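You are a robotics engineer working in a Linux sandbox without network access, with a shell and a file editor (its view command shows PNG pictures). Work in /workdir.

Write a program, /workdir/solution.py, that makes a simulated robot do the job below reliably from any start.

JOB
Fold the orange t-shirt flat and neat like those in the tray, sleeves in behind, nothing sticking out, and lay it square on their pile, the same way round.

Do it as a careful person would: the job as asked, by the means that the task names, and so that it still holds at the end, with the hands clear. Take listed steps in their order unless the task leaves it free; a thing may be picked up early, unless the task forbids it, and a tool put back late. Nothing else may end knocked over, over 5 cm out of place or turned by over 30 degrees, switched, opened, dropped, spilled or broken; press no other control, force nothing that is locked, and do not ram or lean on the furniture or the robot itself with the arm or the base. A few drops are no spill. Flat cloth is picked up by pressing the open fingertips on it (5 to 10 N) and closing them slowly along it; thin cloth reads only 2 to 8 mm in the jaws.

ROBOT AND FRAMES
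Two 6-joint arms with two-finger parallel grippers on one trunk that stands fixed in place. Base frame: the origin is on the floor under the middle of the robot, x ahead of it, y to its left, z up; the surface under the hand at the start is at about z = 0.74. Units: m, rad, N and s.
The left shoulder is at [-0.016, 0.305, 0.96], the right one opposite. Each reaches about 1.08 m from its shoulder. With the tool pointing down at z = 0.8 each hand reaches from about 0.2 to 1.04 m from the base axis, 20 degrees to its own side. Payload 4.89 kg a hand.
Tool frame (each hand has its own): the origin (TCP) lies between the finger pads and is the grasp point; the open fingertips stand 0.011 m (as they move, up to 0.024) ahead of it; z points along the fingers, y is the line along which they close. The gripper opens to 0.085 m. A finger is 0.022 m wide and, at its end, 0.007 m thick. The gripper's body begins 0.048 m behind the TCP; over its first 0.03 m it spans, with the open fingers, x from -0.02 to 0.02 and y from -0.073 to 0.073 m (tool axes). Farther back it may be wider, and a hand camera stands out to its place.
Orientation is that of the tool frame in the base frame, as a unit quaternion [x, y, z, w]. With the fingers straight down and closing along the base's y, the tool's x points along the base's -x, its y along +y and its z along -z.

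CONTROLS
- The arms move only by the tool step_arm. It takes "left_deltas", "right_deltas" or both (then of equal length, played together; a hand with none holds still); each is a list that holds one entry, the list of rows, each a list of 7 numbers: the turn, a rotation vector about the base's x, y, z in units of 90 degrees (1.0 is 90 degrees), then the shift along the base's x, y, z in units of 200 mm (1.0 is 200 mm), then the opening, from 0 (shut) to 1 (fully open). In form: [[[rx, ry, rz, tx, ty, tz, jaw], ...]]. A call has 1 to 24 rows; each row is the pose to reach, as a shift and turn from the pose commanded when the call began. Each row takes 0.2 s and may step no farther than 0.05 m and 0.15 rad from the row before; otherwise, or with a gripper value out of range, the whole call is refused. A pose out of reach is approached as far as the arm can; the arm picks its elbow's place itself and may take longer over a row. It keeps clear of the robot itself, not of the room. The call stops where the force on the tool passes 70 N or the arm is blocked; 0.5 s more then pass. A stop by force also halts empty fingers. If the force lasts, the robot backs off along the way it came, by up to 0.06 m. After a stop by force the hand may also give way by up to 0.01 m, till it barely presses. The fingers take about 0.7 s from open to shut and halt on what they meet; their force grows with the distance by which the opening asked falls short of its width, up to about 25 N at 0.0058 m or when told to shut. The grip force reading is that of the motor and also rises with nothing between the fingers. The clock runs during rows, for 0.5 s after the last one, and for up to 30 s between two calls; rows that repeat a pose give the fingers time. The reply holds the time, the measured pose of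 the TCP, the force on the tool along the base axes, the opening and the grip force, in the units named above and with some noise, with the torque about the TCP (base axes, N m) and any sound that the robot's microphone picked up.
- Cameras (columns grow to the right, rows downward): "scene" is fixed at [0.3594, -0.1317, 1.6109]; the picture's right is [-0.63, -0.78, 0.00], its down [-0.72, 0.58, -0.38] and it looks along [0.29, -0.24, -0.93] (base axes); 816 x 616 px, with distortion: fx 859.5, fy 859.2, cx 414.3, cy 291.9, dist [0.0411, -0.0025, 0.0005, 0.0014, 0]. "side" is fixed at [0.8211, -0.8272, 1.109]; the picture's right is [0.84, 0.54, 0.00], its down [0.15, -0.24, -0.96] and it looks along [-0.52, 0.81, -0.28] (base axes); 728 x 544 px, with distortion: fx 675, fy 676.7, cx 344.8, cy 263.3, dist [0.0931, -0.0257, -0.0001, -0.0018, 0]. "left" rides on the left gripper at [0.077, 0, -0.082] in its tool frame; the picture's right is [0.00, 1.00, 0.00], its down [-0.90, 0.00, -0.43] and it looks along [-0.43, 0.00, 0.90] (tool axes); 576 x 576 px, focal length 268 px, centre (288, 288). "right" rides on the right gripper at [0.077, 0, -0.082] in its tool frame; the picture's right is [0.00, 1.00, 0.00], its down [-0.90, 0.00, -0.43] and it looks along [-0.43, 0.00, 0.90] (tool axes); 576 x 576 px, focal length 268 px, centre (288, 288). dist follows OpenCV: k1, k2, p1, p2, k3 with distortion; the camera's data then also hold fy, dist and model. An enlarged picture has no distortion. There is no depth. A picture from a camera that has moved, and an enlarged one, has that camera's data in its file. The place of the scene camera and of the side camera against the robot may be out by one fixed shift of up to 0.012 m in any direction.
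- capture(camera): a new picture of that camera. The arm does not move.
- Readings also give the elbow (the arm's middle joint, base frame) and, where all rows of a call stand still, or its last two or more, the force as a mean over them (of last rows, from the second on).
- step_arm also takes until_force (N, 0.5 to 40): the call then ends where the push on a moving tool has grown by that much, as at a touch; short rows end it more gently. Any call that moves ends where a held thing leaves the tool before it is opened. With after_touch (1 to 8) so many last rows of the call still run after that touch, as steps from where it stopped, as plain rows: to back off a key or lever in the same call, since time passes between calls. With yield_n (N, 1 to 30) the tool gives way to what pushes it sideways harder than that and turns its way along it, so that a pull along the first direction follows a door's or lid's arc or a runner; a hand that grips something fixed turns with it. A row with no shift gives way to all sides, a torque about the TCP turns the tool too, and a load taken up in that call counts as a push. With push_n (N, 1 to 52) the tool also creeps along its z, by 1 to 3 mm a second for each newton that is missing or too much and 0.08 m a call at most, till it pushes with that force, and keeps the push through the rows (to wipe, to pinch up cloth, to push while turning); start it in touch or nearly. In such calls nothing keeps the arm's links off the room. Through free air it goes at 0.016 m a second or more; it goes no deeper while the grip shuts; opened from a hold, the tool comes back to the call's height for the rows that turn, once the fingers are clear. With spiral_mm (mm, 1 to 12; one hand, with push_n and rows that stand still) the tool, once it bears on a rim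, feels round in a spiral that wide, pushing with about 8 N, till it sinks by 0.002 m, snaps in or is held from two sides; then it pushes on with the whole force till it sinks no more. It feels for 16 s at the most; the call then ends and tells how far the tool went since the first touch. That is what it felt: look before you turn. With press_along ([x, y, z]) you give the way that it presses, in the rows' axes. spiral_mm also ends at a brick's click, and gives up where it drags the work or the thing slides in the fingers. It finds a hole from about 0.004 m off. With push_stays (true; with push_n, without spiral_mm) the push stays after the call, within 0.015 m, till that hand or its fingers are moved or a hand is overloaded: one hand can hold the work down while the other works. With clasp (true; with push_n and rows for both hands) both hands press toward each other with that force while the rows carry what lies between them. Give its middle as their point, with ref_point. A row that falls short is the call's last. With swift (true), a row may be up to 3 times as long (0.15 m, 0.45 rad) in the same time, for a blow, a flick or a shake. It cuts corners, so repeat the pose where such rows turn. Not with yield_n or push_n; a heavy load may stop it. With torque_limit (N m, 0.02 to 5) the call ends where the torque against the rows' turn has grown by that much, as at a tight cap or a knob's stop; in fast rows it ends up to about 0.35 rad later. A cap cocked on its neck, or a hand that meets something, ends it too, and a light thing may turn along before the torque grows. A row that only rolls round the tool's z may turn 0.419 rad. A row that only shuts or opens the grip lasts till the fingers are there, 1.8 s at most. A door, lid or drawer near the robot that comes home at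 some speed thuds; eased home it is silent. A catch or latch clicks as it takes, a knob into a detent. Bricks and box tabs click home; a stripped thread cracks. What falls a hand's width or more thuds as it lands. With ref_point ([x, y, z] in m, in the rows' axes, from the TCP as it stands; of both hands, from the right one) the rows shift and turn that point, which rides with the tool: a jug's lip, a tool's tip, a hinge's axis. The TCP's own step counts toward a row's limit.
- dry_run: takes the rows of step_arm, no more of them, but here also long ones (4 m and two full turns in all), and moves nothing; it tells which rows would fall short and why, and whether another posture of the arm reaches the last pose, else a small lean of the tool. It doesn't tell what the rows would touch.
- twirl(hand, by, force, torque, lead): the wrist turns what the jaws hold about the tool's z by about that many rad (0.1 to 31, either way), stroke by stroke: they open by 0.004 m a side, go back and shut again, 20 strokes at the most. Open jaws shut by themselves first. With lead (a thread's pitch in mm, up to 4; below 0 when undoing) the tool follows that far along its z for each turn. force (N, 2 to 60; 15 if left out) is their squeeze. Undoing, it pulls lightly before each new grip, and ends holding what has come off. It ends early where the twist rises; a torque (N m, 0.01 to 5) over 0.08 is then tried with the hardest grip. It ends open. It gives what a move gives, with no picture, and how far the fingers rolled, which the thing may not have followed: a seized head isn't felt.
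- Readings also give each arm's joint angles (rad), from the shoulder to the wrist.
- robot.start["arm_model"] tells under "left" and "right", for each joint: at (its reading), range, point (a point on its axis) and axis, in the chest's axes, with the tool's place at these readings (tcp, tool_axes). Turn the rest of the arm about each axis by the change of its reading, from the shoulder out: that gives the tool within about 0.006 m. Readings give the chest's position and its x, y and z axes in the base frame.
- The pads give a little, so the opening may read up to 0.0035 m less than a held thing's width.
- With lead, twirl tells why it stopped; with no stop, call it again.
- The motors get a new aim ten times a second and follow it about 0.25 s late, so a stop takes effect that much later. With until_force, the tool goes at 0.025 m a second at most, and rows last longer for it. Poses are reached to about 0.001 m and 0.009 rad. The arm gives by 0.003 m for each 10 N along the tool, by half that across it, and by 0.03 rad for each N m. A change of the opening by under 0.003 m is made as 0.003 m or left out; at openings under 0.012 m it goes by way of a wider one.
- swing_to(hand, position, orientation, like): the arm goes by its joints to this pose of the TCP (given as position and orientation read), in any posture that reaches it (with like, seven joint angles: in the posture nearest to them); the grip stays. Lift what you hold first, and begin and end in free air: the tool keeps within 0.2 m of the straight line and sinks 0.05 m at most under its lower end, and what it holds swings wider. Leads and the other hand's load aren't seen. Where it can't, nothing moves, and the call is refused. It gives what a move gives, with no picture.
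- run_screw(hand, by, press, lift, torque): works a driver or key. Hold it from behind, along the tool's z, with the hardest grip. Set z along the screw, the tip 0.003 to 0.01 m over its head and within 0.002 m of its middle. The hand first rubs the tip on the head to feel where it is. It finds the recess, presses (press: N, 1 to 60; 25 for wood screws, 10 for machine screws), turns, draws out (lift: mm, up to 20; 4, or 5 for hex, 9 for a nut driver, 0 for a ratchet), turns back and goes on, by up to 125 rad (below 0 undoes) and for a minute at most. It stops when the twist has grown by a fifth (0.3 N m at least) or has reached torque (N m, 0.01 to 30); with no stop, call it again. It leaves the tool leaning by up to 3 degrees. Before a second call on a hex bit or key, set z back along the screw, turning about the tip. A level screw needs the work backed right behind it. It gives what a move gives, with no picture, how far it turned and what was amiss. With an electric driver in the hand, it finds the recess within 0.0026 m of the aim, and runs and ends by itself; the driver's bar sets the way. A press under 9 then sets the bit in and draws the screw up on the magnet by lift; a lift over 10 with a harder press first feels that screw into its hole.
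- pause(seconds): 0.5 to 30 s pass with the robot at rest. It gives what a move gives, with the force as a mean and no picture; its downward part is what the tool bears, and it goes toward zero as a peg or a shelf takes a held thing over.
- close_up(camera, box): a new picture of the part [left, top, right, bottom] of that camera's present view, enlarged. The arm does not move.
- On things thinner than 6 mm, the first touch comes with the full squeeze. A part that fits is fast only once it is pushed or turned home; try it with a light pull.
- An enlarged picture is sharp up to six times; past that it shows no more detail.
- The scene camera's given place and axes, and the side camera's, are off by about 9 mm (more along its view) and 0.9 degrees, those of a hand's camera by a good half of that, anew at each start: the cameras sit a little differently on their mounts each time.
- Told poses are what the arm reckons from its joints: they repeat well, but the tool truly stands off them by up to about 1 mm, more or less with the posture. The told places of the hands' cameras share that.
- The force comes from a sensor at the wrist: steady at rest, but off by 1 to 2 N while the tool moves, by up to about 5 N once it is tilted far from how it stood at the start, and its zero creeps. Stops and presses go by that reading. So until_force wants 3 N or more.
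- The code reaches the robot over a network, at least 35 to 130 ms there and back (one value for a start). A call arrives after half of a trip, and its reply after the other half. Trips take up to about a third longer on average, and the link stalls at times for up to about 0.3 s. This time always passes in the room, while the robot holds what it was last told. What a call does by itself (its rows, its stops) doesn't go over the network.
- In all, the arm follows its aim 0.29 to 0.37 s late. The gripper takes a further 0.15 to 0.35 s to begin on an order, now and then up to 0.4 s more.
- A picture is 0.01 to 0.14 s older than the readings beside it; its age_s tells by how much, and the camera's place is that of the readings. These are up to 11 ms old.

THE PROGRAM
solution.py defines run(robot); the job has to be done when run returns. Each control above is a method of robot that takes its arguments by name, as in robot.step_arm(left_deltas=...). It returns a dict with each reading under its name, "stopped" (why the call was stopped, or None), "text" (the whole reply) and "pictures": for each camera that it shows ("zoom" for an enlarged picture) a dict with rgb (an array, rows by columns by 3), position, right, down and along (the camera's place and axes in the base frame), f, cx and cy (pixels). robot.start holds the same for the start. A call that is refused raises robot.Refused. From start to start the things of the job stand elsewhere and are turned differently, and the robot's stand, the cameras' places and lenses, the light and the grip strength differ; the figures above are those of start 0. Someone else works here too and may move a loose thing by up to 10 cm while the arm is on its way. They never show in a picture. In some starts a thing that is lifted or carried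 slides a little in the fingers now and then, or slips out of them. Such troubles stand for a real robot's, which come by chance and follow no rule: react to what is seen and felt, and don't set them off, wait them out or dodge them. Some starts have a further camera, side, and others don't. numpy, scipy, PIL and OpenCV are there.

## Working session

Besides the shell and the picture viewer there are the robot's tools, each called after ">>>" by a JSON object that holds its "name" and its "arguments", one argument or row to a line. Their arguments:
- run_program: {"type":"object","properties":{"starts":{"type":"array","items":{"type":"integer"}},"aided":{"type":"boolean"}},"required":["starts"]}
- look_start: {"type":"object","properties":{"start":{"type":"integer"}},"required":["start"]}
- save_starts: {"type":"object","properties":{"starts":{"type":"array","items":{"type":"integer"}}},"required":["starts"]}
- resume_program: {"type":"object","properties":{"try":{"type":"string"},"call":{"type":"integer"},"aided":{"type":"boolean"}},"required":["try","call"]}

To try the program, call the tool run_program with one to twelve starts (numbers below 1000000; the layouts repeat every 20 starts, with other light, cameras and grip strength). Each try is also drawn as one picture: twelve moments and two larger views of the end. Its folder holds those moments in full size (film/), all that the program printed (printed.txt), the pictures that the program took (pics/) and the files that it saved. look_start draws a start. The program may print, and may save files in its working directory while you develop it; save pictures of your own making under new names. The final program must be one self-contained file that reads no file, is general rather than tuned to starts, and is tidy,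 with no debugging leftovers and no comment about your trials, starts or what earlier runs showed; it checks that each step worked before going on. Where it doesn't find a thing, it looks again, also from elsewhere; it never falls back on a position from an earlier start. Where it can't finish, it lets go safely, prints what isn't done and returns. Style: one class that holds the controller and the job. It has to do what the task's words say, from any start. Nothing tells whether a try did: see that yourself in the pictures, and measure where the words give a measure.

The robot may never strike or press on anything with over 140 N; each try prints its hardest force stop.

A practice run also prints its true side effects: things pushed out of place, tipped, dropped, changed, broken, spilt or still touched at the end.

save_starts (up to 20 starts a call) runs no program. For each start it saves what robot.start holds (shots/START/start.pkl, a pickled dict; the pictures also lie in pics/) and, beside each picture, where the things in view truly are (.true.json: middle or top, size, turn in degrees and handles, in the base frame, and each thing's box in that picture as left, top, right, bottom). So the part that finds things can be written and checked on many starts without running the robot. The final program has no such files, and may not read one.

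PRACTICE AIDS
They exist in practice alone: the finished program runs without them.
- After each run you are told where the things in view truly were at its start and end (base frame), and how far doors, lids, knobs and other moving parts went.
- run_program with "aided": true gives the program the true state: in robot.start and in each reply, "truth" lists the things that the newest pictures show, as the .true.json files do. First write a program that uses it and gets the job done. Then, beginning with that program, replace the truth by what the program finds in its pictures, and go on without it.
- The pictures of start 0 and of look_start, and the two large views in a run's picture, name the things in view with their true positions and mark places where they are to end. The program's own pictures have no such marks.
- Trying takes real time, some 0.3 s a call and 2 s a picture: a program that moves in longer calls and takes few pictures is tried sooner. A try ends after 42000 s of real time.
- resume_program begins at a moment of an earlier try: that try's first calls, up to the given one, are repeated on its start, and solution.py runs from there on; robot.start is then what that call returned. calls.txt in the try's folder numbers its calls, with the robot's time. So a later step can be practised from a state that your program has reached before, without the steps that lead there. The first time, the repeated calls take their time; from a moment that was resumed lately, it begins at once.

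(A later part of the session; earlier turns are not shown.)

View /workdir/view/a.png

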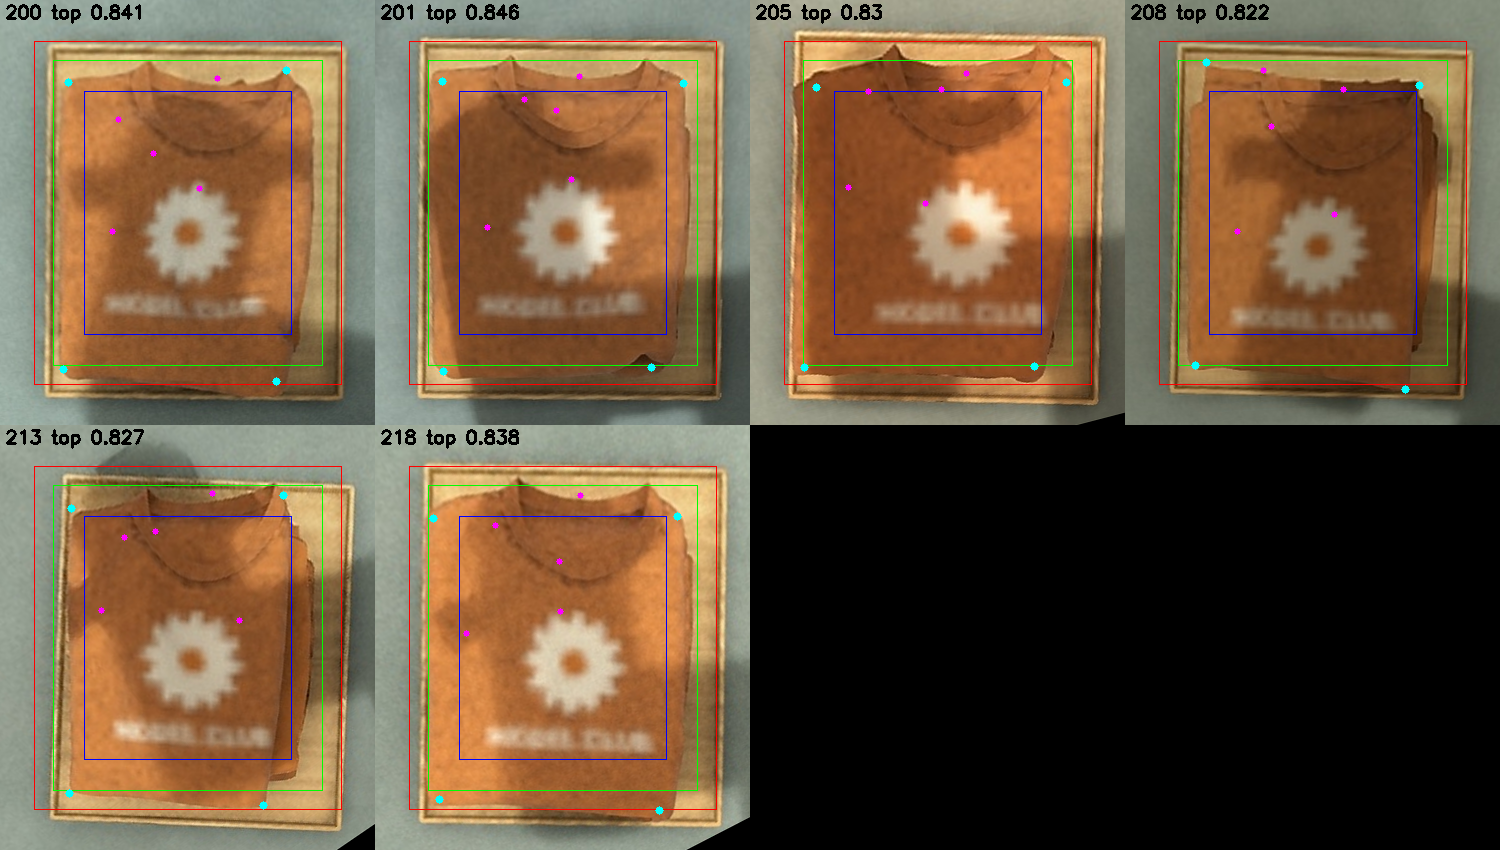

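```bash
cd /workdir && wc -l src/*.py && cat src/a_head.py src/b_motion.py
```

```text
  192 src/a_head.py
  265 src/b_motion.py
  285 src/c_vision.py
  226 src/d_spread.py
  217 src/e_fold.py
  140 src/x_base.py
   27 src/x_exp.py
   92 src/z_dev.py
 1444 total
"""Spread a crumpled t-shirt, fold it, and lay it on the pile in the tray.

The right hand's camera does the looking.  Its pictures are warped onto a map of the table, where
the shirt is matched with its flat pattern.  The shirt is hung from two corners and laid out again
until it lies flat and face up, then hung by its waist and laid down in half, hem underneath.  The
tray is slid within reach of both arms, the shirt is hung by one side and lowered onto the pile so
that both sleeves turn in behind, and the tray is slid back.
"""
import itertools

import cv2
import numpy as np
from scipy.optimize import least_squares
from scipy.spatial.transform import Rotation

HANDS = ("left", "right")
INWARD = {"left": -1.0, "right": 1.0}
DOWN = Rotation.from_quat([0, 1, 0, 0])
QUARTER = np.pi / 2

# The arms (m).
UPPER_ARM, FOREARM, STRETCHED = 0.425, 0.392, 0.80
SIDE_STEP, WRIST, HAND = 0.134, 0.100, 0.266     # sideways offset, wrist link, wrist to fingertip
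FINGERTIP = 0.024                                # shut fingertips ahead of the TCP
TOO_NEAR, TOO_FAR = 0.31, 1.075                  # a fingertip's distance from its arm's base
TWIST = 2.85                                     # how far a hand may turn against its arm (rad)
TRANSIT = 0.16                                   # fingertips this high pass over all that is on the table

# The map: rows run from far to near, columns from left to right.
CELL, FAR, LEFT, MAP_SIZE = 0.002, 1.35, 0.40, (850, 630)
BINS = 24                                        # directions that an edge is sorted into

# Half of the flat shirt, as (along from the hem, across from the middle).
HEM_AND_SIDE = [(0, 0), (0, 0.168), (0.27, 0.177)]
SLEEVE = [(0.27, 0.177), (0.255, 0.212), (0.335, 0.272), (0.42, 0.15)]
YOKE = [(0.42, 0.15), (0.462, 0.07), (0.475, 0.056), (0.464, 0.025), (0.464, 0)]
SEAMS = [[(0.016, 0), (0.016, 0.155)], [(0.285, 0.17), (0.325, 0.148), (0.37, 0.143), (0.41, 0.148)], [(0.449, 0), (0.452, 0.04)]]
PRINT = [(0.34, 0.025), (0.315, 0), (0.365, 0), (0.282, 0.01), (0.282, 0.03), (0.282, 0.05)]
BEYOND = [(-0.03, 0), (-0.03, 0.2), (0.17, 0.21), (0.2, 0.29), (0.33, 0.32), (0.45, 0.29), (0.5, 0.17), (0.505, 0)]
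BODY = [(0, 0.05), (0, 0.168), (0.09, 0.17), (0.18, 0.174), (0.26, 0.2), (0.34, 0.21), (0.42, 0.16), (0.475, 0.056),
        (0.38, 0.06), (0.24, 0.06), (0.1, 0.06)]  # points on the shirt with its sleeves drooping
EMBLEM = 0.34                                    # how far along the middle of the printed emblem is
SIDE_FOLD = 0.105                                # how far across the sides are turned under

# Where the shirt may be pinched: along, across, and the way that the fingers close.
GRIPS = {"hem": (0.018, 0.15, 0.8), "waist": (0.232, 0.148, 0.0), "cuff": (0.39, 0.2, 2.45), "shoulder": (0.416, 0.128, 2.05)}

# Pairs of grips that it may be hung by: whether they are on the same side, and how poorly that spreads it.
HOLDS = [("hem", "hem", -1, 0.0), ("hem", "cuff", 1, 0.3), ("shoulder", "shoulder", -1, 0.4), ("hem", "shoulder", 1, 0.5),
         ("cuff", "cuff", -1, 0.5), ("waist", "waist", -1, 0.0)]


def heading(angle):
    return np.stack([np.cos(angle), np.sin(angle)], -1)


def bearing(vector):
    return np.arctan2(vector[..., 1], vector[..., 0])


def wrap(angle, period=2 * np.pi):
    return (angle + period / 2) % period - period / 2


def length_of(vector):
    return np.linalg.norm(vector, axis=-1)


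def lack(amount, wanted):
    return np.maximum(0.0, wanted - amount)


def grid(*axes):
    return np.stack(np.meshgrid(*axes, indexing="ij"), -1).reshape(-1, len(axes))


def joined(xy, third):
    """Points with a height, or frames: points with an angle."""
    xy = np.asarray(xy, float)
    return np.concatenate([xy, np.broadcast_to(third, xy.shape[:-1])[..., None]], -1)


def placed(frame, points):
    """Points given as (along, across) in a frame (x, y, angle), as points on the table."""
    points = np.asarray(points, float)
    return frame[..., :2] + points[..., :1] * heading(frame[..., 2]) + points[..., 1:] * heading(frame[..., 2] + QUARTER)


def within(frame, points):
    """The reverse of placed."""
    offset = np.asarray(points) - frame[..., :2]
    return np.stack([np.sum(offset * heading(frame[..., 2] + turn), -1) for turn in (0, QUARTER)], -1)


def shifted(frame, along=0.0, across=0.0, turn=0.0):
    return joined(placed(frame, (along, across)), frame[..., 2] + turn)


def between(right, left):
    """The frame midway between two points that points from the first to the second."""
    right, left = np.asarray(right), np.asarray(left)
    return joined((right + left) / 2, QUARTER + wrap(bearing(left - right) - QUARTER))


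def abreast(frame, hold, h, lean=0.0, **rest):
    """A station with both hands on a frame that points from the right one to the left one, leaning to its left."""
    return {hand: dict(rest, xy=placed(frame, (-INWARD[hand] * hold["half"], 0)), h=h, yaw=frame[..., 2] + hold["twist"][hand],
                       lean=placed(frame * (0, 0, 1), (-INWARD[hand] * hold["splay"], lean))) for hand in HANDS}


def mirrored(half):
    return np.array(list(half) + [(u, -v) for u, v in reversed(half)])


def grip_of(name, side):
    """A grip on one side of the pattern, as (along, across, closing)."""
    return np.multiply(GRIPS[name], (1, side, side))


def rectangle(size):
    return np.array([(1, 1), (1, -1), (-1, -1), (-1, 1)]) * size / 2


def probes(line, sides=(1, -1), step=0.016):
    """Rows of (along, across, outward angle), evenly spaced on a line of the pattern."""
    rows = [(*point, bearing(np.subtract(b, a)) + QUARTER) for a, b in zip(line, line[1:])
            for point in np.linspace(a, b, 2 * max(1, round(length_of(np.subtract(b, a)) / step)) + 1)[1::2]]
    return np.vstack([np.multiply(rows, (1, side, side)) for side in sides])


def cells(points):
    """Map coordinates (column, row) of points on the table."""
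    return (np.array([LEFT, FAR]) - np.asarray(points)[..., ::-1]) / CELL


def points_of(mask):
    return np.column_stack([FAR - rows * CELL, LEFT - columns * CELL])


def drawn(polygon):
    mask = np.zeros(MAP_SIZE[::-1], np.uint8)
    return cv2.fillPoly(mask, [np.round(cells(polygon) * 8).astype(np.int32)], 1, shift=3) > 0


def disc(centre, radius):
    return drawn(centre + radius * heading(np.arange(0, 2 * np.pi, 0.2)))


def sampled(layer, points):
    index = np.clip(np.round(cells(points)).astype(int), 0, np.array(MAP_SIZE) - 1)
    return layer[index[..., 1], index[..., 0]]


def morphed(mask, operation, radius):
    size = 2 * max(1, round(radius / CELL)) + 1
    return cv2.morphologyEx(mask.astype(np.uint8), operation, cv2.getStructuringElement(cv2.MORPH_ELLIPSE, (size, size))) > 0


def rim_of(mask):
    return mask & ~morphed(mask, cv2.MORPH_ERODE, CELL)


def patches(mask):
    """The outlines of a mask's patches, the largest first."""
    outlines = cv2.findContours(mask.astype(np.uint8), cv2.RETR_EXTERNAL, cv2.CHAIN_APPROX_SIMPLE)[0]
    return sorted(outlines, key=cv2.contourArea, reverse=True)


def filled(outlines):
    return cv2.drawContours(np.zeros(MAP_SIZE[::-1], np.uint8), outlines, -1, 1, cv2.FILLED) > 0


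def largest(mask):
    """The largest patch of a mask, with its holes filled."""
    return filled(patches(mask)[:1])


def hulls(outlines):
    return filled([cv2.convexHull(outline) for outline in outlines])


def depth_in(mask):
    """Each cell's distance from the rim of a mask, negative outside."""
    inside, outside = (cv2.distanceTransform(m.astype(np.uint8), cv2.DIST_L2, 5) for m in (mask, ~mask))
    return np.clip((inside - outside) * CELL, -1, 1)


def area(mask):
    return np.count_nonzero(mask) * CELL ** 2


class ShirtFolder:
    """The controller and the job.

    A spot is a hand's pose: fingertips at xy and h over the table, turned by yaw, the wrist leaning
    along lean, opened to jaw.  A station gives a spot, or changes to it, for one hand or both.
    A step that goes wrong raises RuntimeError; the job then goes on from a new look.
    """

    def __init__(self, robot):
        self.robot = robot
        self.reading = start = robot.start
        self.table = 0.74
        self.shoulder = {hand: np.add(start["chest position"], start["arm_model"][hand]["point"][0]) for hand in HANDS}
        self.sent = {hand: self.measured(hand) for hand in HANDS}
        self.at = {hand: dict(xy=position[:2], h=position[2] - FINGERTIP - self.table, jaw=1.0, lean=np.zeros(2),
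                              yaw=(turn * DOWN.inv()).as_euler("zyx")[0])
                   for hand, (position, turn) in self.sent.items()}
        self.middle = (self.at["left"]["xy"] + self.at["right"]["xy"]) / 2 + (0.15, -0.1)
        self.mount = np.zeros(6)             # correction of the right camera's turn and place
        self.tint = None                     # the table's colour
        self.edge = self.room = None         # maps of the distance from the table's edge and from other things
        self.tray = self.tray_size = None    # the tray's frame and size
        self.tray_home = None                # where the tray belongs, while it is slid in
        self.pile = self.pile_size = None    # the pile's frame within the tray's, and its size
        self.pile_top = 0.04
        self.plans = {}                      # the lays worth trying, by the grips held, the sense and whether they end face up
        self.history = []                    # how the shirt has been held so far
        self.ends = []                       # where the hands last laid it down

    # ------------------------------------------------------------------ a model of the arms

    def reach(self, hand, xy, h):
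        """The arm's bearing, and the outward tilt that the hand needs (below 0: has to spare)."""
        away = np.asarray(xy) - self.shoulder[hand][:2]
        distance = np.maximum(length_of(away), SIDE_STEP + 0.01)
        out, up = np.sqrt(distance ** 2 - SIDE_STEP ** 2), self.table + h - self.shoulder[hand][2]
        span, hand_span = np.hypot(out, up), np.hypot(WRIST, HAND)
        cosine = (span ** 2 + hand_span ** 2 - STRETCHED ** 2) / (2 * span * hand_span)
        tilt = np.arctan2(out, -up) - np.arccos(np.clip(cosine, -1, 1)) - np.arctan2(WRIST, HAND)
        return bearing(away) - INWARD[hand] * np.arcsin(SIDE_STEP / distance), tilt

    def spare(self, hand, xy, h):
        """How far a place lies inside an arm's reach."""
        distance = length_of(np.asarray(xy) - self.shoulder[hand][:2])
        return np.minimum(TOO_FAR - np.hypot(distance, self.table + h - self.shoulder[hand][2]), distance - TOO_NEAR)

    def tool_axes(self, hand, spot):
        """The tool's x and z at a spot, leaning no more and no less than the arm's reach allows."""
        pan, tilt = self.reach(hand, spot["xy"], spot["h"])
        outward = np.sum(spot["lean"] * heading(pan), -1)
        least = np.minimum(0.0, (TOO_NEAR - length_of(spot["xy"] - self.shoulder[hand][:2])) / HAND)
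        allowed = np.minimum(np.maximum(outward, least), -tilt - 0.2 * length_of(spot["lean"]))
        lean = spot["lean"] + heading(pan) * (allowed - outward)[..., None]
        angle, side = length_of(lean), heading(bearing(lean))
        back = -heading(np.clip(spot["yaw"], pan - TWIST, pan + TWIST))
        part = np.sum(back * side, -1)
        return (joined(back + side * (part * (np.cos(angle) - 1))[..., None], -part * np.sin(angle)),
                joined(-side * np.sin(angle)[..., None], -np.cos(angle)))

    def tool_pose(self, hand, spot):
        x, z = self.tool_axes(hand, spot)
        return joined(spot["xy"], self.table + spot["h"]) - FINGERTIP * z, Rotation.from_matrix(np.column_stack([x, np.cross(z, x), z]))

    def balls(self, hand, spot):
        """The arm at a spot as a chain of balls: their middles and radii.  The last two are the camera, with the hand either way round."""
        x, z = self.tool_axes(hand, spot)
        tip, shoulder = joined(spot["xy"], self.table + spot["h"]), self.shoulder[hand]
        wrist = tip - HAND * z
        pan = self.reach(hand, wrist[..., :2], 0.0)[0]
        out, side = joined(heading(pan), 0.0), joined(heading(pan + QUARTER), 0.0)
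        link, offset, y = np.cross(side, z), INWARD[hand] * SIDE_STEP * side, np.cross(z, x)
        link /= length_of(link)[..., None]
        knee = wrist + WRIST * link
        arm = knee - offset - shoulder
        span = np.minimum(length_of(arm), UPPER_ARM + FOREARM)
        rise = np.arctan2(arm[..., 2], np.sum(arm * out, -1)) + np.arccos(
            np.clip((span ** 2 + UPPER_ARM ** 2 - FOREARM ** 2) / (2 * span * UPPER_ARM), -1, 1))
        upper = UPPER_ARM * joined(np.cos(rise)[..., None] * heading(pan), np.sin(rise))
        elbow, bar = shoulder + upper, tip - 0.088 * z
        links = [(shoulder + 0.3 * offset, shoulder + offset + 0.1 * upper, 0.095, 2),
                 (shoulder + offset + 0.33 * upper, elbow + offset - 0.33 * upper, 0.056, 3),
                 (elbow + 0.65 * offset - 0.02 * upper, elbow + 1.2 * offset - 0.07 * upper, 0.088, 2),
                 (0.77 * elbow + 0.23 * (knee - offset), knee - offset, 0.048, 6), (knee - offset, knee + 0.015 * link, 0.053, 3),
                 (wrist + 0.05 * link, wrist - 0.03 * z, 0.043, 2), (wrist + 0.02 * z, tip - 0.12 * z, 0.045, 3),
                 (bar - 0.047 * y, bar + 0.047 * y, 0.033, 2), (tip - 0.03 * z, tip, 0.03, 1),
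                 (tip - 0.114 * z + 0.08 * x, tip - 0.114 * z - 0.08 * x, 0.028, 2)]
        return (np.concatenate([np.linspace(a, b, count, axis=-2, dtype=np.float32) for a, b, _, count in links], -2),
                np.concatenate([[radius] * count for _, _, radius, count in links], dtype=np.float32))

    def tray_gap(self, points, tray):
        beyond = abs(within(tray, points)) - self.tray_size / 2
        return length_of(np.maximum(beyond, 0)) + np.minimum(beyond.max(-1), 0)

    def rehearse(self, stations, tray):
        """The least room (m) that stations leave the arms, and by how much to turn each hand for that.

        A hand may work either way round.  The spots may hold arrays, to try many plans at once.
        """
        ways, chains = [], []
        for hand in stations[0]:
            shape = max((np.shape(station[hand]["xy"]) for station in stations), key=len)
            path = {key: np.array([np.broadcast_to(station[hand][key], size) for station in stations])
                    for key, size in (("xy", shape), ("lean", shape), ("h", shape[:-1]), ("yaw", shape[:-1]))}
            twist = path["yaw"] - self.reach(hand, path["xy"], 0.0)[0]
            mean = (twist.max(0) + twist.min(0)) / 2
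            turns = [wrap(mean, np.pi) - mean, wrap(wrap(mean, np.pi) + np.pi) - mean]
            path["yaw"] = path["yaw"] + turns[0]
            middles, radii = self.balls(hand, path)
            chains.append(middles)
            xy, height = middles[..., :2], middles[..., 2] - self.table
            free = np.hypot(np.maximum(sampled(self.room, xy), 0), np.maximum(height - 0.09, 0))
            if tray is not None:
                free = np.minimum(free, np.hypot(np.maximum(self.tray_gap(xy, tray), 0), np.maximum(height - 0.03, 0)))
            free[..., -2:] = np.minimum(free, height)[..., -2:]
            tilt = np.arccos(-self.tool_axes(hand, path)[1][..., 2])
            room = np.minimum(self.spare(hand, path["xy"], path["h"]), 0.1 * (0.62 + 10 * np.maximum(path["h"], 0) - tilt))
            ways.append([(np.min([room, (free - radii)[..., used].min(-1), 0.1 * (TWIST + 0.1 - abs(twist + turn))], axis=(0, 1)), turn, used)
                         for turn, used in zip(turns, (np.delete(np.arange(len(radii)), unused) for unused in (-1, -2)))])
        first, second = chains[0], np.swapaxes(chains[-1], -1, -2)
        squares = np.sum(first ** 2, -1, keepdims=True) + np.sum(second ** 2, -2, keepdims=True) - 2 * first @ second
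        gaps = np.sqrt(abs(squares).min(0)) - radii - radii[:, None] + (0.0 if len(chains) == 2 else np.inf)
        rooms, turns = [], []
        for way in itertools.product(*ways):
            room = np.min([gaps[..., way[0][2][:, None], way[-1][2]].min((-2, -1))] + [one[0] for one in way], axis=0)
            rooms.append(np.minimum(room, 0.035) - 0.002 * sum(abs(wrap(one[1])) > 1 for one in way))
            turns.append([one[1] for one in way])
        return np.max(rooms, axis=0), dict(zip(stations[0], np.choose(np.argmax(rooms, axis=0), turns)))

    def prepared(self, stations, tray):
        """Stations with each hand the better way round."""
        room, turns = self.rehearse(stations, tray)
        if room < -0.015:
            raise RuntimeError("the arms have no room for the next move")
        return self.turned(stations, turns)

    @staticmethod
    def turned(stations, turns):
        return [{hand: dict(spot, yaw=spot["yaw"] + turns[hand]) for hand, spot in station.items()} for station in stations]

    # ------------------------------------------------------------------ moving

    def measured(self, hand):
        return np.array(self.reading[hand + "_position"]), Rotation.from_quat(self.reading[hand + "_orientation"])

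    def play(self, rows, **options):
        """Send rows of (position, turn, jaw) for one hand or both."""
        for first in range(0, len(next(iter(rows.values()))), 24):
            part = {hand: poses[first:first + 24] for hand, poses in rows.items()}
            deltas = {hand + "_deltas": [[[*((turn * self.sent[hand][1].inv()).as_rotvec() / QUARTER).tolist(),
                                           *((position - self.sent[hand][0]) / 0.2).tolist(), float(jaw)]
                                          for position, turn, jaw in poses]] for hand, poses in part.items()}
            try:
                self.reading = self.robot.step_arm(**deltas, **options)
            except self.robot.Refused as refusal:
                raise RuntimeError("a move was refused: %s" % refusal)
            for hand, poses in part.items():
                position, turn, self.at[hand]["jaw"] = poses[-1]
                miss = length_of(position - self.measured(hand)[0])
                off_course = self.reading["stopped"] or "push_n" in options or miss > 0.008
                self.sent[hand] = self.measured(hand) if off_course else (position, turn)
                if off_course:
                    tip = self.sent[hand][0] + self.sent[hand][1].apply([0, 0, FINGERTIP])
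                    self.at[hand].update(xy=tip[:2], h=tip[2] - self.table)
            if self.reading["stopped"]:
                break
        return self.reading["stopped"]

    def move(self, stations, **options):
        """Go through stations.  Their spots may also give a speed and a least number of rows."""
        rows = {hand: [] for hand in stations[0]}
        pose = {hand: self.sent[hand] for hand in rows}
        for station in stations:
            pace = next(iter(station.values()))
            step, twist = 0.2 * pace.get("speed", 0.5), 0.135
            if step > 0.049:
                options["swift"], twist = True, min(3.5 * step, 0.4)
            lines = {}
            for hand, changes in station.items():
                old = self.at[hand]
                self.at[hand] = new = {key: np.asarray(changes.get(key, old[key]), float) for key in old}
                spots = [{key: old[key] + s * (new[key] - old[key]) for key in old} for s in np.linspace(0, 1, 17)]
                lines[hand] = [(*pose[hand], old["jaw"])] + [(*self.tool_pose(hand, s), s["jaw"]) for s in spots[1:]]
                pose[hand] = lines[hand][-1][:2]
            effort = np.max([[max(length_of(b[0] - a[0]) / step, (b[1] * a[1].inv()).magnitude() / twist, 1e-3)
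                              for a, b in zip(line, line[1:])] for line in lines.values()], axis=0)
            effort = np.append(0, np.cumsum(effort))
            count = max(pace.get("rows", 1), int(np.ceil(effort[-1])))
            for s in np.interp(np.arange(1, count + 1) / count * effort[-1], effort, np.arange(17)):
                i = min(int(s), 15)
                for hand, line in lines.items():
                    (p, r, j), (q, t, k) = line[i:i + 2]
                    turn = Rotation.from_rotvec((t * r.inv()).as_rotvec() * (s - i)) * r
                    rows[hand].append((p + (s - i) * (q - p), turn, np.clip(j + (s - i) * (k - j), 0, 1)))
        stopped = self.play(rows, **options)
        if stopped and "until_force" not in options:
            raise RuntimeError("a move was stopped: " + stopped)
        return stopped

    def go(self, hand, *spots, **options):
        return self.move([{hand: spot} for spot in spots], **options)

    def travel(self, hand, *spots):
        """Go on by way of a height that clears everything."""
        self.go(hand, *[dict(h=TRANSIT, speed=0.24)] * int(self.at[hand]["h"] < TRANSIT - 0.01), *spots)

    def park(self, hand="left"):
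        """Take a hand out of the other one's way."""
        xy = self.shoulder[hand][:2] + ((0.42, 0.0) if hand == "left" else (0.38, -0.28))
        if length_of(self.at[hand]["xy"] - xy) > 0.01:
            self.travel(hand, dict(xy=xy, h=0.4, yaw=-0.3, jaw=1, lean=(0, 0), speed=0.6))

    def levelled(self, hand, spot):
        """A spot that leans, where the arm's reach calls for it, only in the way that keeps both fingertips level."""
        pan, tilt = self.reach(hand, spot["xy"], 0.0)
        share = np.cos(spot["yaw"] - pan)
        lean = -np.sign(share) * np.minimum(1.3, (tilt + 0.02) / np.maximum(abs(share) - 0.2, 0.05))
        return dict(spot, lean=np.where((tilt > -0.02)[..., None], heading(spot["yaw"]) * lean[..., None], spot["lean"]))

    def spot_for(self, hand, grip):
        """The spot for a grip (x, y, closing), with the fingers closing as nearly that way as the arm's reach allows."""
        pan, tilt = self.reach(hand, grip[..., :2], 0.0)
        twist = wrap(grip[..., 2] - QUARTER - pan, np.pi)
        yaw = pan + np.where(tilt > -0.02, np.clip(twist, -0.35, 0.35), twist)
        return self.levelled(hand, dict(xy=grip[..., :2], h=0.0, yaw=yaw, jaw=0.45, lean=np.zeros(2)))

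    def pinch(self, spots, view=None, least=0.001):
        """Press the open fingertips on the cloth, close them, and check that they hold at least so much of it."""
        for hand in sorted(spots, reverse=True):
            self.travel(hand, dict(spots[hand], h=TRANSIT, speed=0.5))
            if hand == "right" and view:
                self.confirm(view, spots[hand]["xy"])
        self.move([{hand: dict(h=0.11, speed=0.2) for hand in spots}])
        self.move([{hand: dict(h=spot["h"] + 0.003 + 0.011 * length_of(spot["lean"]), speed=0.1) for hand, spot in spots.items()}],
                  until_force=6)
        if max(self.at[hand]["h"] - spot["h"] for hand, spot in spots.items()) > 0.05:
            raise RuntimeError("something is in the way of the hands")
        jaws = [1, 1, 1, 1, 0.85, 0.7, 0.55, 0.4, 0.2, 0, 0]
        for _ in range(3):
            rows = {hand: [(self.sent[hand][0] + joined(0.0012 * (i % 2) * heading(spot["yaw"]), 0.0), self.sent[hand][1], spot["jaw"] * jaw)
                           for i, jaw in enumerate(jaws)] for hand, spot in spots.items()}
            if not self.play(rows, push_n=8, press_along=[0, 0, -1]):
                break
            jaws = [0, 0]
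        self.check_hold(spots, least)

    def check_hold(self, hands, least=0.001):
        for hand in hands:
            if self.reading[hand + "_width"] < least:
                raise RuntimeError("the %s hand holds too little cloth" % hand)

    def release(self, hands):
        """Open the hands where they are and lift them off the cloth."""
        self.move([{hand: dict(jaw=0.45, h=max(self.at[hand]["h"] + rise, least), rows=rows, speed=0.24) for hand in hands}
                   for rise, least, rows in ((0.004, 0, 3), (0.008, 0, 2), (0.02, TRANSIT, 1))])

    def feel_table(self, xy):
        self.travel("right", dict(xy=xy, h=TRANSIT, yaw=0, jaw=0, lean=(0, 0)), dict(h=0.1, speed=0.24))
        self.go("right", dict(h=0.02, speed=0.1), until_force=5)
        if self.reading["stopped"] or not self.go("right", dict(h=-0.03, speed=0.02), until_force=4):
            raise RuntimeError("the table was not felt")
        rise = float(self.at["right"]["h"])
        self.table += rise
        for hand in HANDS:
            self.at[hand]["h"] = self.at[hand]["h"] - rise
```

```bash
cd /workdir && cat src/c_vision.py
```

```text
    # ------------------------------------------------------------------ seeing the table

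    def photo(self, xy, height=0.55, yaw=0.0):
        """A picture from the right hand, with the point xy in the middle of what the fingers leave free."""
        spot, base = dict(xy=np.asarray(xy), h=height, yaw=yaw, jaw=1.0, lean=np.zeros(2)), self.shoulder["right"][:2]
        for _ in range(12):
            position, turn = self.tool_pose("right", spot)
            eye, ray = position + turn.apply([0.077, 0, -0.082]), turn.apply([-0.12, 0, 1])
            spot["xy"] = spot["xy"] + 0.35 * (xy - (eye + ray * (self.table - eye[2]) / ray[2])[:2])
        spot["xy"] = base + heading(bearing(spot["xy"] - base)) * np.clip(length_of(spot["xy"] - base), TOO_NEAR + 0.02, 0.95)
        self.travel("right", dict(spot, speed=0.6), dict(rows=1))
        return self.snap()

    def snap(self):
        return self.robot.capture(camera="right")["pictures"]["right"]

    @staticmethod
    def camera(picture, mount):
        axes = np.column_stack([picture["right"], picture["down"], picture["along"]])
        return picture["position"] + axes @ mount[3:], axes @ Rotation.from_rotvec(mount[:3]).as_matrix()

    def flatten(self, picture, h=0.003):
        """A picture warped onto the map at height h: what is seen, brightness, and two colour ratios."""
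        eye, axes = self.camera(picture, self.mount)
        lens = [[picture["f"], 0, picture["cx"] - 0.5], [0, picture["f"], picture["cy"] - 0.5], [0, 0, 1]]
        warp = lens @ axes.T @ [[0, -CELL, FAR - eye[0]], [-CELL, 0, LEFT - eye[1]], [0, 0, self.table + h - eye[2]]]
        free = np.zeros(picture["rgb"].shape[:2], np.float32)
        free[2:320, 2:-2] = 1
        free[320:470, 205:-205] = self.at["right"]["jaw"] > 0.9
        layers = np.dstack([cv2.GaussianBlur(picture["rgb"].astype(np.float32), (0, 0), 0.6), free])
        flat = cv2.warpPerspective(layers, warp, MAP_SIZE, flags=cv2.INTER_LINEAR | cv2.WARP_INVERSE_MAP)
        red, green, blue = np.moveaxis(np.log(flat[..., :3] + 4), -1, 0)
        seen, tint = flat[..., 3] > 0.99, np.zeros(2) if self.tint is None else self.tint
        return dict(seen=seen, light=green, warm=(red - green - tint[0]) * seen, yellow=(green - blue - tint[1]) * seen)

    def learn_tint(self, picture):
        """Take the commonest colour under the camera for the table's."""
        view = self.flatten(picture)
        near = view["seen"] & disc(self.middle, 0.25)
        colours = np.column_stack([view["warm"][near], view["yellow"][near]])
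        tint = np.median(colours, axis=0)
        for radius in (0.15, 0.08, 0.05):
            tint = np.median(colours[length_of(colours - tint) < radius], axis=0)
        self.tint = tint

    @staticmethod
    def orange(view):
        """Cloth, told strictly from the wood of the tray."""
        return view["warm"] + 0.5 * view["yellow"] > 0.62

    def wood(self, view):
        return morphed((view["warm"] > 0.1) & (view["yellow"] > 0.17) & ~self.orange(view), cv2.MORPH_OPEN, 0.006)

    def tray_mask(self, margin):
        return drawn(placed(self.tray, rectangle(self.tray_size + 2 * margin)))

    def survey(self):
        """Map the table's edge, the tray and the other things on the table; returns the cloth beside the tray."""
        bare, wood, cloth = (np.zeros(MAP_SIZE[::-1], bool) for _ in range(3))
        for shift in ((0, 0), (0, -0.35), (0.05, 0.3), (0.15, 0)):
            picture = self.photo(self.middle + shift)
            if self.tint is None:
                self.learn_tint(picture)
            view = self.flatten(picture)
            plain = view["seen"] & (abs(view["warm"]) < 0.055) & (abs(view["yellow"]) < 0.09)
            bare |= morphed(morphed(plain, cv2.MORPH_CLOSE, 0.002), cv2.MORPH_OPEN, 0.008)
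            wood |= self.wood(view)
            cloth |= self.orange(view)
        if self.edge is None:
            patch = points_of(largest(morphed(bare, cv2.MORPH_OPEN, 0.02)))
            if len(patch) * CELL ** 2 < 0.3:
                self.tint = None
                raise RuntimeError("the table was not found")
            self.edge = depth_in(drawn(cv2.boxPoints(cv2.minAreaRect(patch.astype(np.float32)))))
        top = self.edge > 0
        self.fit_tray(wood & top & ~bare)
        cloth = largest(cloth & top & ~self.tray_mask(0.008))
        things = morphed(top & ~bare & ~self.tray_mask(0.02) & ~morphed(cloth, cv2.MORPH_DILATE, 0.008), cv2.MORPH_OPEN, 0.025)
        if self.room is not None:
            things |= (self.room < -0.01) & cloth
        self.room = -depth_in(hulls([patch for patch in patches(things) if cv2.contourArea(patch) * CELL ** 2 > 0.01])) - 0.01
        return cloth

    @staticmethod
    def box(mask, toward):
        """The box whose sides best follow a patch's outline: a frame at its middle, about along toward, and its two sizes."""
        outline = points_of(rim_of(mask))
        centre, size, angle = cv2.minAreaRect(outline.astype(np.float32))
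        quarters = int(np.round(wrap(toward - np.radians(angle)) / QUARTER))
        guess = [*centre, toward + wrap(np.radians(angle) - toward, QUARTER), *(size[::-1] if quarters % 2 else size)]
        fit = least_squares(lambda box: np.max(abs(within(box[:3], outline)) - box[3:] / 2, axis=1), guess, loss="soft_l1", f_scale=0.002)
        return fit.x[:3], fit.x[3:] + CELL

    def fit_tray(self, wood):
        mask = hulls(patches(morphed(wood, cv2.MORPH_CLOSE, 0.02))[:1])
        if area(mask) < 0.05:
            raise RuntimeError("the tray was not found")
        self.tray, self.tray_size = self.box(mask, 0.0 if self.tray is None else self.tray[2])

    def find_tray(self):
        """Look at the tray from straight above; returns the picture."""
        for _ in range(3):
            expected = self.tray[:2]
            picture = self.photo(expected + (0.03, 0), 0.42)
            self.fit_tray(self.wood(self.flatten(picture, 0.012)) & (self.edge > -0.01) & disc(expected, 0.34))
            if length_of(self.tray[:2] - expected) < 0.04:
                break
        return picture

    def pile_in(self, view):
        return largest(morphed(self.orange(view) & self.tray_mask(0.03), cv2.MORPH_OPEN, 0.004))

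    def calibrate(self):
        """Sight the pile's emblem from many poses, to find the camera's true mount and the pile's height."""
        centre, sightings = self.tray[:2], []
        pan = self.reach("right", centre, 0.0)[0]
        for height, yaw, shift in ((0.45, 0, (0, 0)), (0.45, 1.5, (0.1, 0.1)), (0.2, 2.6, (0, 0)), (0.2, 0.5, (0, 0)),
                                   (0.2, -1.5, (0, 0)), (0.4, -2.6, (0.08, 0)), (0.35, -1.2, (0.15, 0)), (0.35, 0.3, (0, 0.18)),
                                   (0.35, 0, (0.05, -0.15))):
            picture = self.photo(centre + shift, height, pan + yaw)
            view = self.flatten(picture, self.pile_top)
            emblem = largest(self.print_in(view, morphed(self.pile_in(view), cv2.MORPH_CLOSE, 0.02)))
            if area(emblem) > 0.002 and not np.any(morphed(emblem, cv2.MORPH_DILATE, 0.01) & ~view["seen"]):
                eye, axes = self.camera(picture, self.mount)
                ray = (joined(points_of(emblem).mean(0), self.table + self.pile_top) - eye) @ axes
                sightings.append((picture, ray[:2] / ray[2]))
        if len(sightings) < 6:
            raise RuntimeError("the pile was not seen well enough")

        def misses(guess):
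            cameras = [self.camera(picture, guess[:6]) for picture, _ in sightings]
            rays = np.array([(guess[6:] - eye) @ axes for eye, axes in cameras])
            errors = rays[:, :2] / rays[:, 2:] - [ray for _, ray in sightings]
            return np.append(errors / 0.0015, guess[:6] / np.repeat([0.008, 0.005], 3))

        fit = least_squares(misses, [*self.mount, *centre, self.table + self.pile_top], loss="soft_l1", x_scale=0.01)
        if np.percentile(abs(fit.fun[:-6]), 90) > 5:
            raise RuntimeError("the pile moved while it was sighted")
        self.mount, self.pile_top = fit.x[:6], fit.x[8] - self.table

    def find_pile(self):
        """Measure where the pile lies in the tray; returns its frame, at its middle and pointing to the collar."""
        view = self.flatten(self.find_tray(), self.pile_top)
        pile = self.pile_in(view)
        shirt = self.print_frame(view, morphed(pile, cv2.MORPH_CLOSE, 0.02)) if area(pile) > 0.03 else None
        if shirt is None:
            raise RuntimeError("the pile was not found")
        frame, self.pile_size = self.box(pile, shirt[2])
        self.pile = joined(within(self.tray, frame[:2]), (frame[2] + shirt[2]) / 2 - self.tray[2])
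        return shifted(self.tray, *self.pile)

    # ------------------------------------------------------------------ seeing the shirt

    def cloth_in(self, view):
        """The shirt's outline in a view."""
        usable = view["seen"] & (self.edge > 0) & ~self.tray_mask(0.008)
        return largest(morphed(usable & (view["warm"] > 0.27) & (view["yellow"] > 0.15), cv2.MORPH_CLOSE, 0.003))

    def look(self, cloth, height=0.55, h=0.003):
        """Look at the shirt, which is thought to cover a patch, and move on until all of it is in the picture."""
        for _ in range(3):
            if area(cloth) < 0.008:
                break
            points = points_of(cloth)
            view = self.flatten(self.photo((points.min(0) + points.max(0)) / 2, height), h)
            view["cloth"] = cloth = self.cloth_in(view)
            if not np.any(morphed(cloth, cv2.MORPH_DILATE, 0.006) & ~view["seen"]):
                break
            height += 0.03
        if area(cloth) < 0.008:
            raise RuntimeError("the shirt was not found on the table")
        return dict(view, points=points_of(cloth), h=h)

    def confirm(self, view, xy):
        """Check, from over a grip, that the shirt still lies as it did in a view."""
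        now = self.flatten(self.snap(), view["h"])
        cloth = self.cloth_in(now)
        gone = morphed(view["cloth"] & ~cloth & now["seen"] & disc(xy, 0.15), cv2.MORPH_OPEN, 0.012)
        if area(gone) > 0.25 * area(view["cloth"] & now["seen"] & disc(xy, 0.15)) or not np.any(cloth & disc(xy, 0.006)):
            raise RuntimeError("the shirt has moved")

    @staticmethod
    def print_in(view, cloth):
        """The white print on a patch of cloth."""
        return morphed(morphed(cloth, cv2.MORPH_ERODE, 0.005) & (view["warm"] < 0.3) & (view["yellow"] < 0.25), cv2.MORPH_OPEN, 0.002)

    def print_frame(self, view, cloth):
        """The shirt's frame as its print tells it, or None unless both emblem and lettering show in full."""
        emblem = largest(self.print_in(view, cloth))
        if area(emblem) < 0.003:
            return None
        centre = points_of(emblem).mean(0)
        ring = morphed(cloth, cv2.MORPH_ERODE, 0.005) & disc(centre, 0.1) & ~morphed(emblem, cv2.MORPH_DILATE, 0.006)
        ground = np.median(view["warm"][ring])
        letters = points_of(ring & (view["warm"] < 0.7 * ground))
        if len(letters) * CELL ** 2 < 0.0005:
            return None
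        angle = bearing(centre - np.median(letters, axis=0))
        for _ in range(2):
            local = within(joined(centre, angle), letters)
            local = local[abs(local[:, 0] + 0.058) < 0.022]
            if len(local) < 50 or np.ptp(local[:, 1]) < 0.1:
                return None
            angle -= np.arctan(np.polyfit(local[:, 1], local[:, 0], 1)[0])
        return shifted(joined(centre, angle), -EMBLEM)

    def evidence(self, view):
        """How well each place round the shirt suits each kind of probe, by the probe's direction, on a grid of double cells."""
        square = view["points"].mean(0) + grid(*[np.arange(-300, 300) * CELL] * 2).reshape(600, 600, 2)
        cloth, light = sampled(view["cloth"], square), sampled(view["light"], square)
        white = sampled(self.print_in(view, view["cloth"]), square)
        soft = cv2.GaussianBlur(cloth.astype(np.float32), (0, 0), 3)
        outward = np.arctan2(*np.gradient(-soft)[::-1])
        rim = rim_of(cloth) & (sampled(self.edge, square) > 0.006)
        inner = morphed(cloth, cv2.MORPH_ERODE, 0.008) & ~morphed(white, cv2.MORPH_DILATE, 0.008)

        def near(mask, sigma):
            distance = cv2.distanceTransform((~mask).astype(np.uint8), cv2.DIST_L2, 3)[::2, ::2]
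            return np.exp(-(np.minimum(distance, 50) * CELL / sigma) ** 2 / 2)

        angles, dips = np.arange(BINS) * 2 * np.pi / BINS, []
        for angle in angles[:BINS // 2]:
            across, along = within(np.array([0, 0, angle]), grid(*[np.arange(-12, 13)] * 2)).T.reshape(2, 25, 25)
            bands = [np.exp(-((across - shift) / 0.8) ** 2 / 2 - (along / 5) ** 2 / 2) for shift in (-2.5, 0, 2.5)]
            before, on, after = (cv2.filter2D(light, -1, band / band.sum()) for band in bands)
            dips.append(np.minimum(before, after) - on)
        least = np.maximum(3 * np.median(abs(np.array(dips)[:, inner])), 0.8 * np.max(dips, axis=0))
        return dict(rim=[near(rim & (abs(wrap(outward - angle)) < 0.3), 0.009) for angle in angles],
                    seam=[near(inner & (dip >= least), 0.007) for dip in dips] * 2,
                    white=[near(white, 0.008)] * BINS, cloth=[soft[::2, ::2]] * BINS, corner=square[0, 0])

    @staticmethod
    def match(evidence, kind, rows, frame, steps):
        """The summed evidence for probes of the pattern, for a frame shifted by up to so many grid steps each way."""
        middles = np.round((placed(frame, rows[:, :2]) - evidence["corner"]) / (2 * CELL)).astype(int)
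        turns = np.round((rows[:, 2] + frame[2]) * BINS / (2 * np.pi)).astype(int) % BINS
        return sum(evidence[kind][turn][i - steps:i + steps + 1, j - steps:j + steps + 1]
                   for (i, j), turn in zip(np.clip(middles, steps, 299 - steps), turns))

    @staticmethod
    def peak(scores):
        """The best of the scores that match gives, and the shift that it stands for."""
        return scores.max(), (np.array(np.unravel_index(scores.argmax(), scores.shape)) - len(scores) // 2) * 2 * CELL

    def fit_shirt(self, view):
        """Add to a view the frame (at the hem's middle, pointing to the collar) where the pattern fits best, and its score."""
        view["evidence"] = evidence = self.evidence(view)
        kinds = [("rim", probes(HEM_AND_SIDE), 1.0), ("rim", probes(SLEEVE), 0.5), ("rim", probes(YOKE), 1.3),
                 ("seam", np.vstack([probes(seam) for seam in SEAMS]), 0.9), ("white", joined(mirrored(PRINT), 0.0), 1.2),
                 ("cloth", probes(BEYOND, step=0.025), -1.5)]

        def fitted(frame, steps):
            score, shift = self.peak(sum(weight * self.match(evidence, kind, rows, frame, steps) for kind, rows, weight in kinds))
            return score, frame + joined(shift, 0.0)

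        fits = [fitted(shifted(joined(view["points"].mean(0), angle), -0.25), 40) for angle in np.radians(np.arange(0, 360, 3))]
        middle = shifted(max(fits, key=lambda fit: fit[0])[1], 0.25)
        fits = [fitted(shifted(middle + (0, 0, turn), -0.25), 3) for turn in np.radians(np.arange(-2, 2.1, 0.5))]
        view["score"], view["frame"] = max(fits, key=lambda fit: fit[0])

    def corners(self, view):
        """The shirt's corners that lie open to be pinched, by name and side: the grip, and how doubtful it is."""
        frame, found = view["frame"], {}
        local = within(frame, view["points"])
        for side in (1, -1):
            for name, line in (("hem", [(0, 0.07), (0, 0.168), (0.1, 0.171)]), ("shoulder", YOKE[:4])):
                rows = probes(line, [side], 0.008)
                strayed = length_of(grid(*[np.arange(-7, 8) * 2 * CELL] * 2)).reshape(15, 15)
                score, shift = self.peak(self.match(view["evidence"], "rim", rows, frame, 7) / len(rows) - 5 * strayed)
                if score > 0.55 and (name == "hem" or view["score"] > 42):
                    found[name, side] = shifted(frame, *grip_of(name, side)) + joined(shift, 0.0), 3 * (1 - score)
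            sleeve = local[(side * local[:, 1] > 0.15) & (local[:, 0] > 0.2)]
            if len(sleeve):
                grip, blunt = self.tip(view["points"], placed(frame, sleeve[np.argmax(sleeve @ heading(side * 0.9))]))
                if blunt < 0.4 and length_of(within(frame, grip[:2]) - (0.36, side * 0.23)) < 0.1:
                    found["cuff", side] = grip, 3 * lack(0.25, blunt)
        return found

    @staticmethod
    def tip(points, end):
        """The grip for the tip of cloth that ends at a point, and how blunt that tip is."""
        near = points[length_of(points - end) < 0.05]
        way = bearing(end - near.mean(0))
        return shifted(joined(end, way), -0.025, 0, QUARTER), len(near) * CELL ** 2 / (np.pi * 0.05 ** 2)
```

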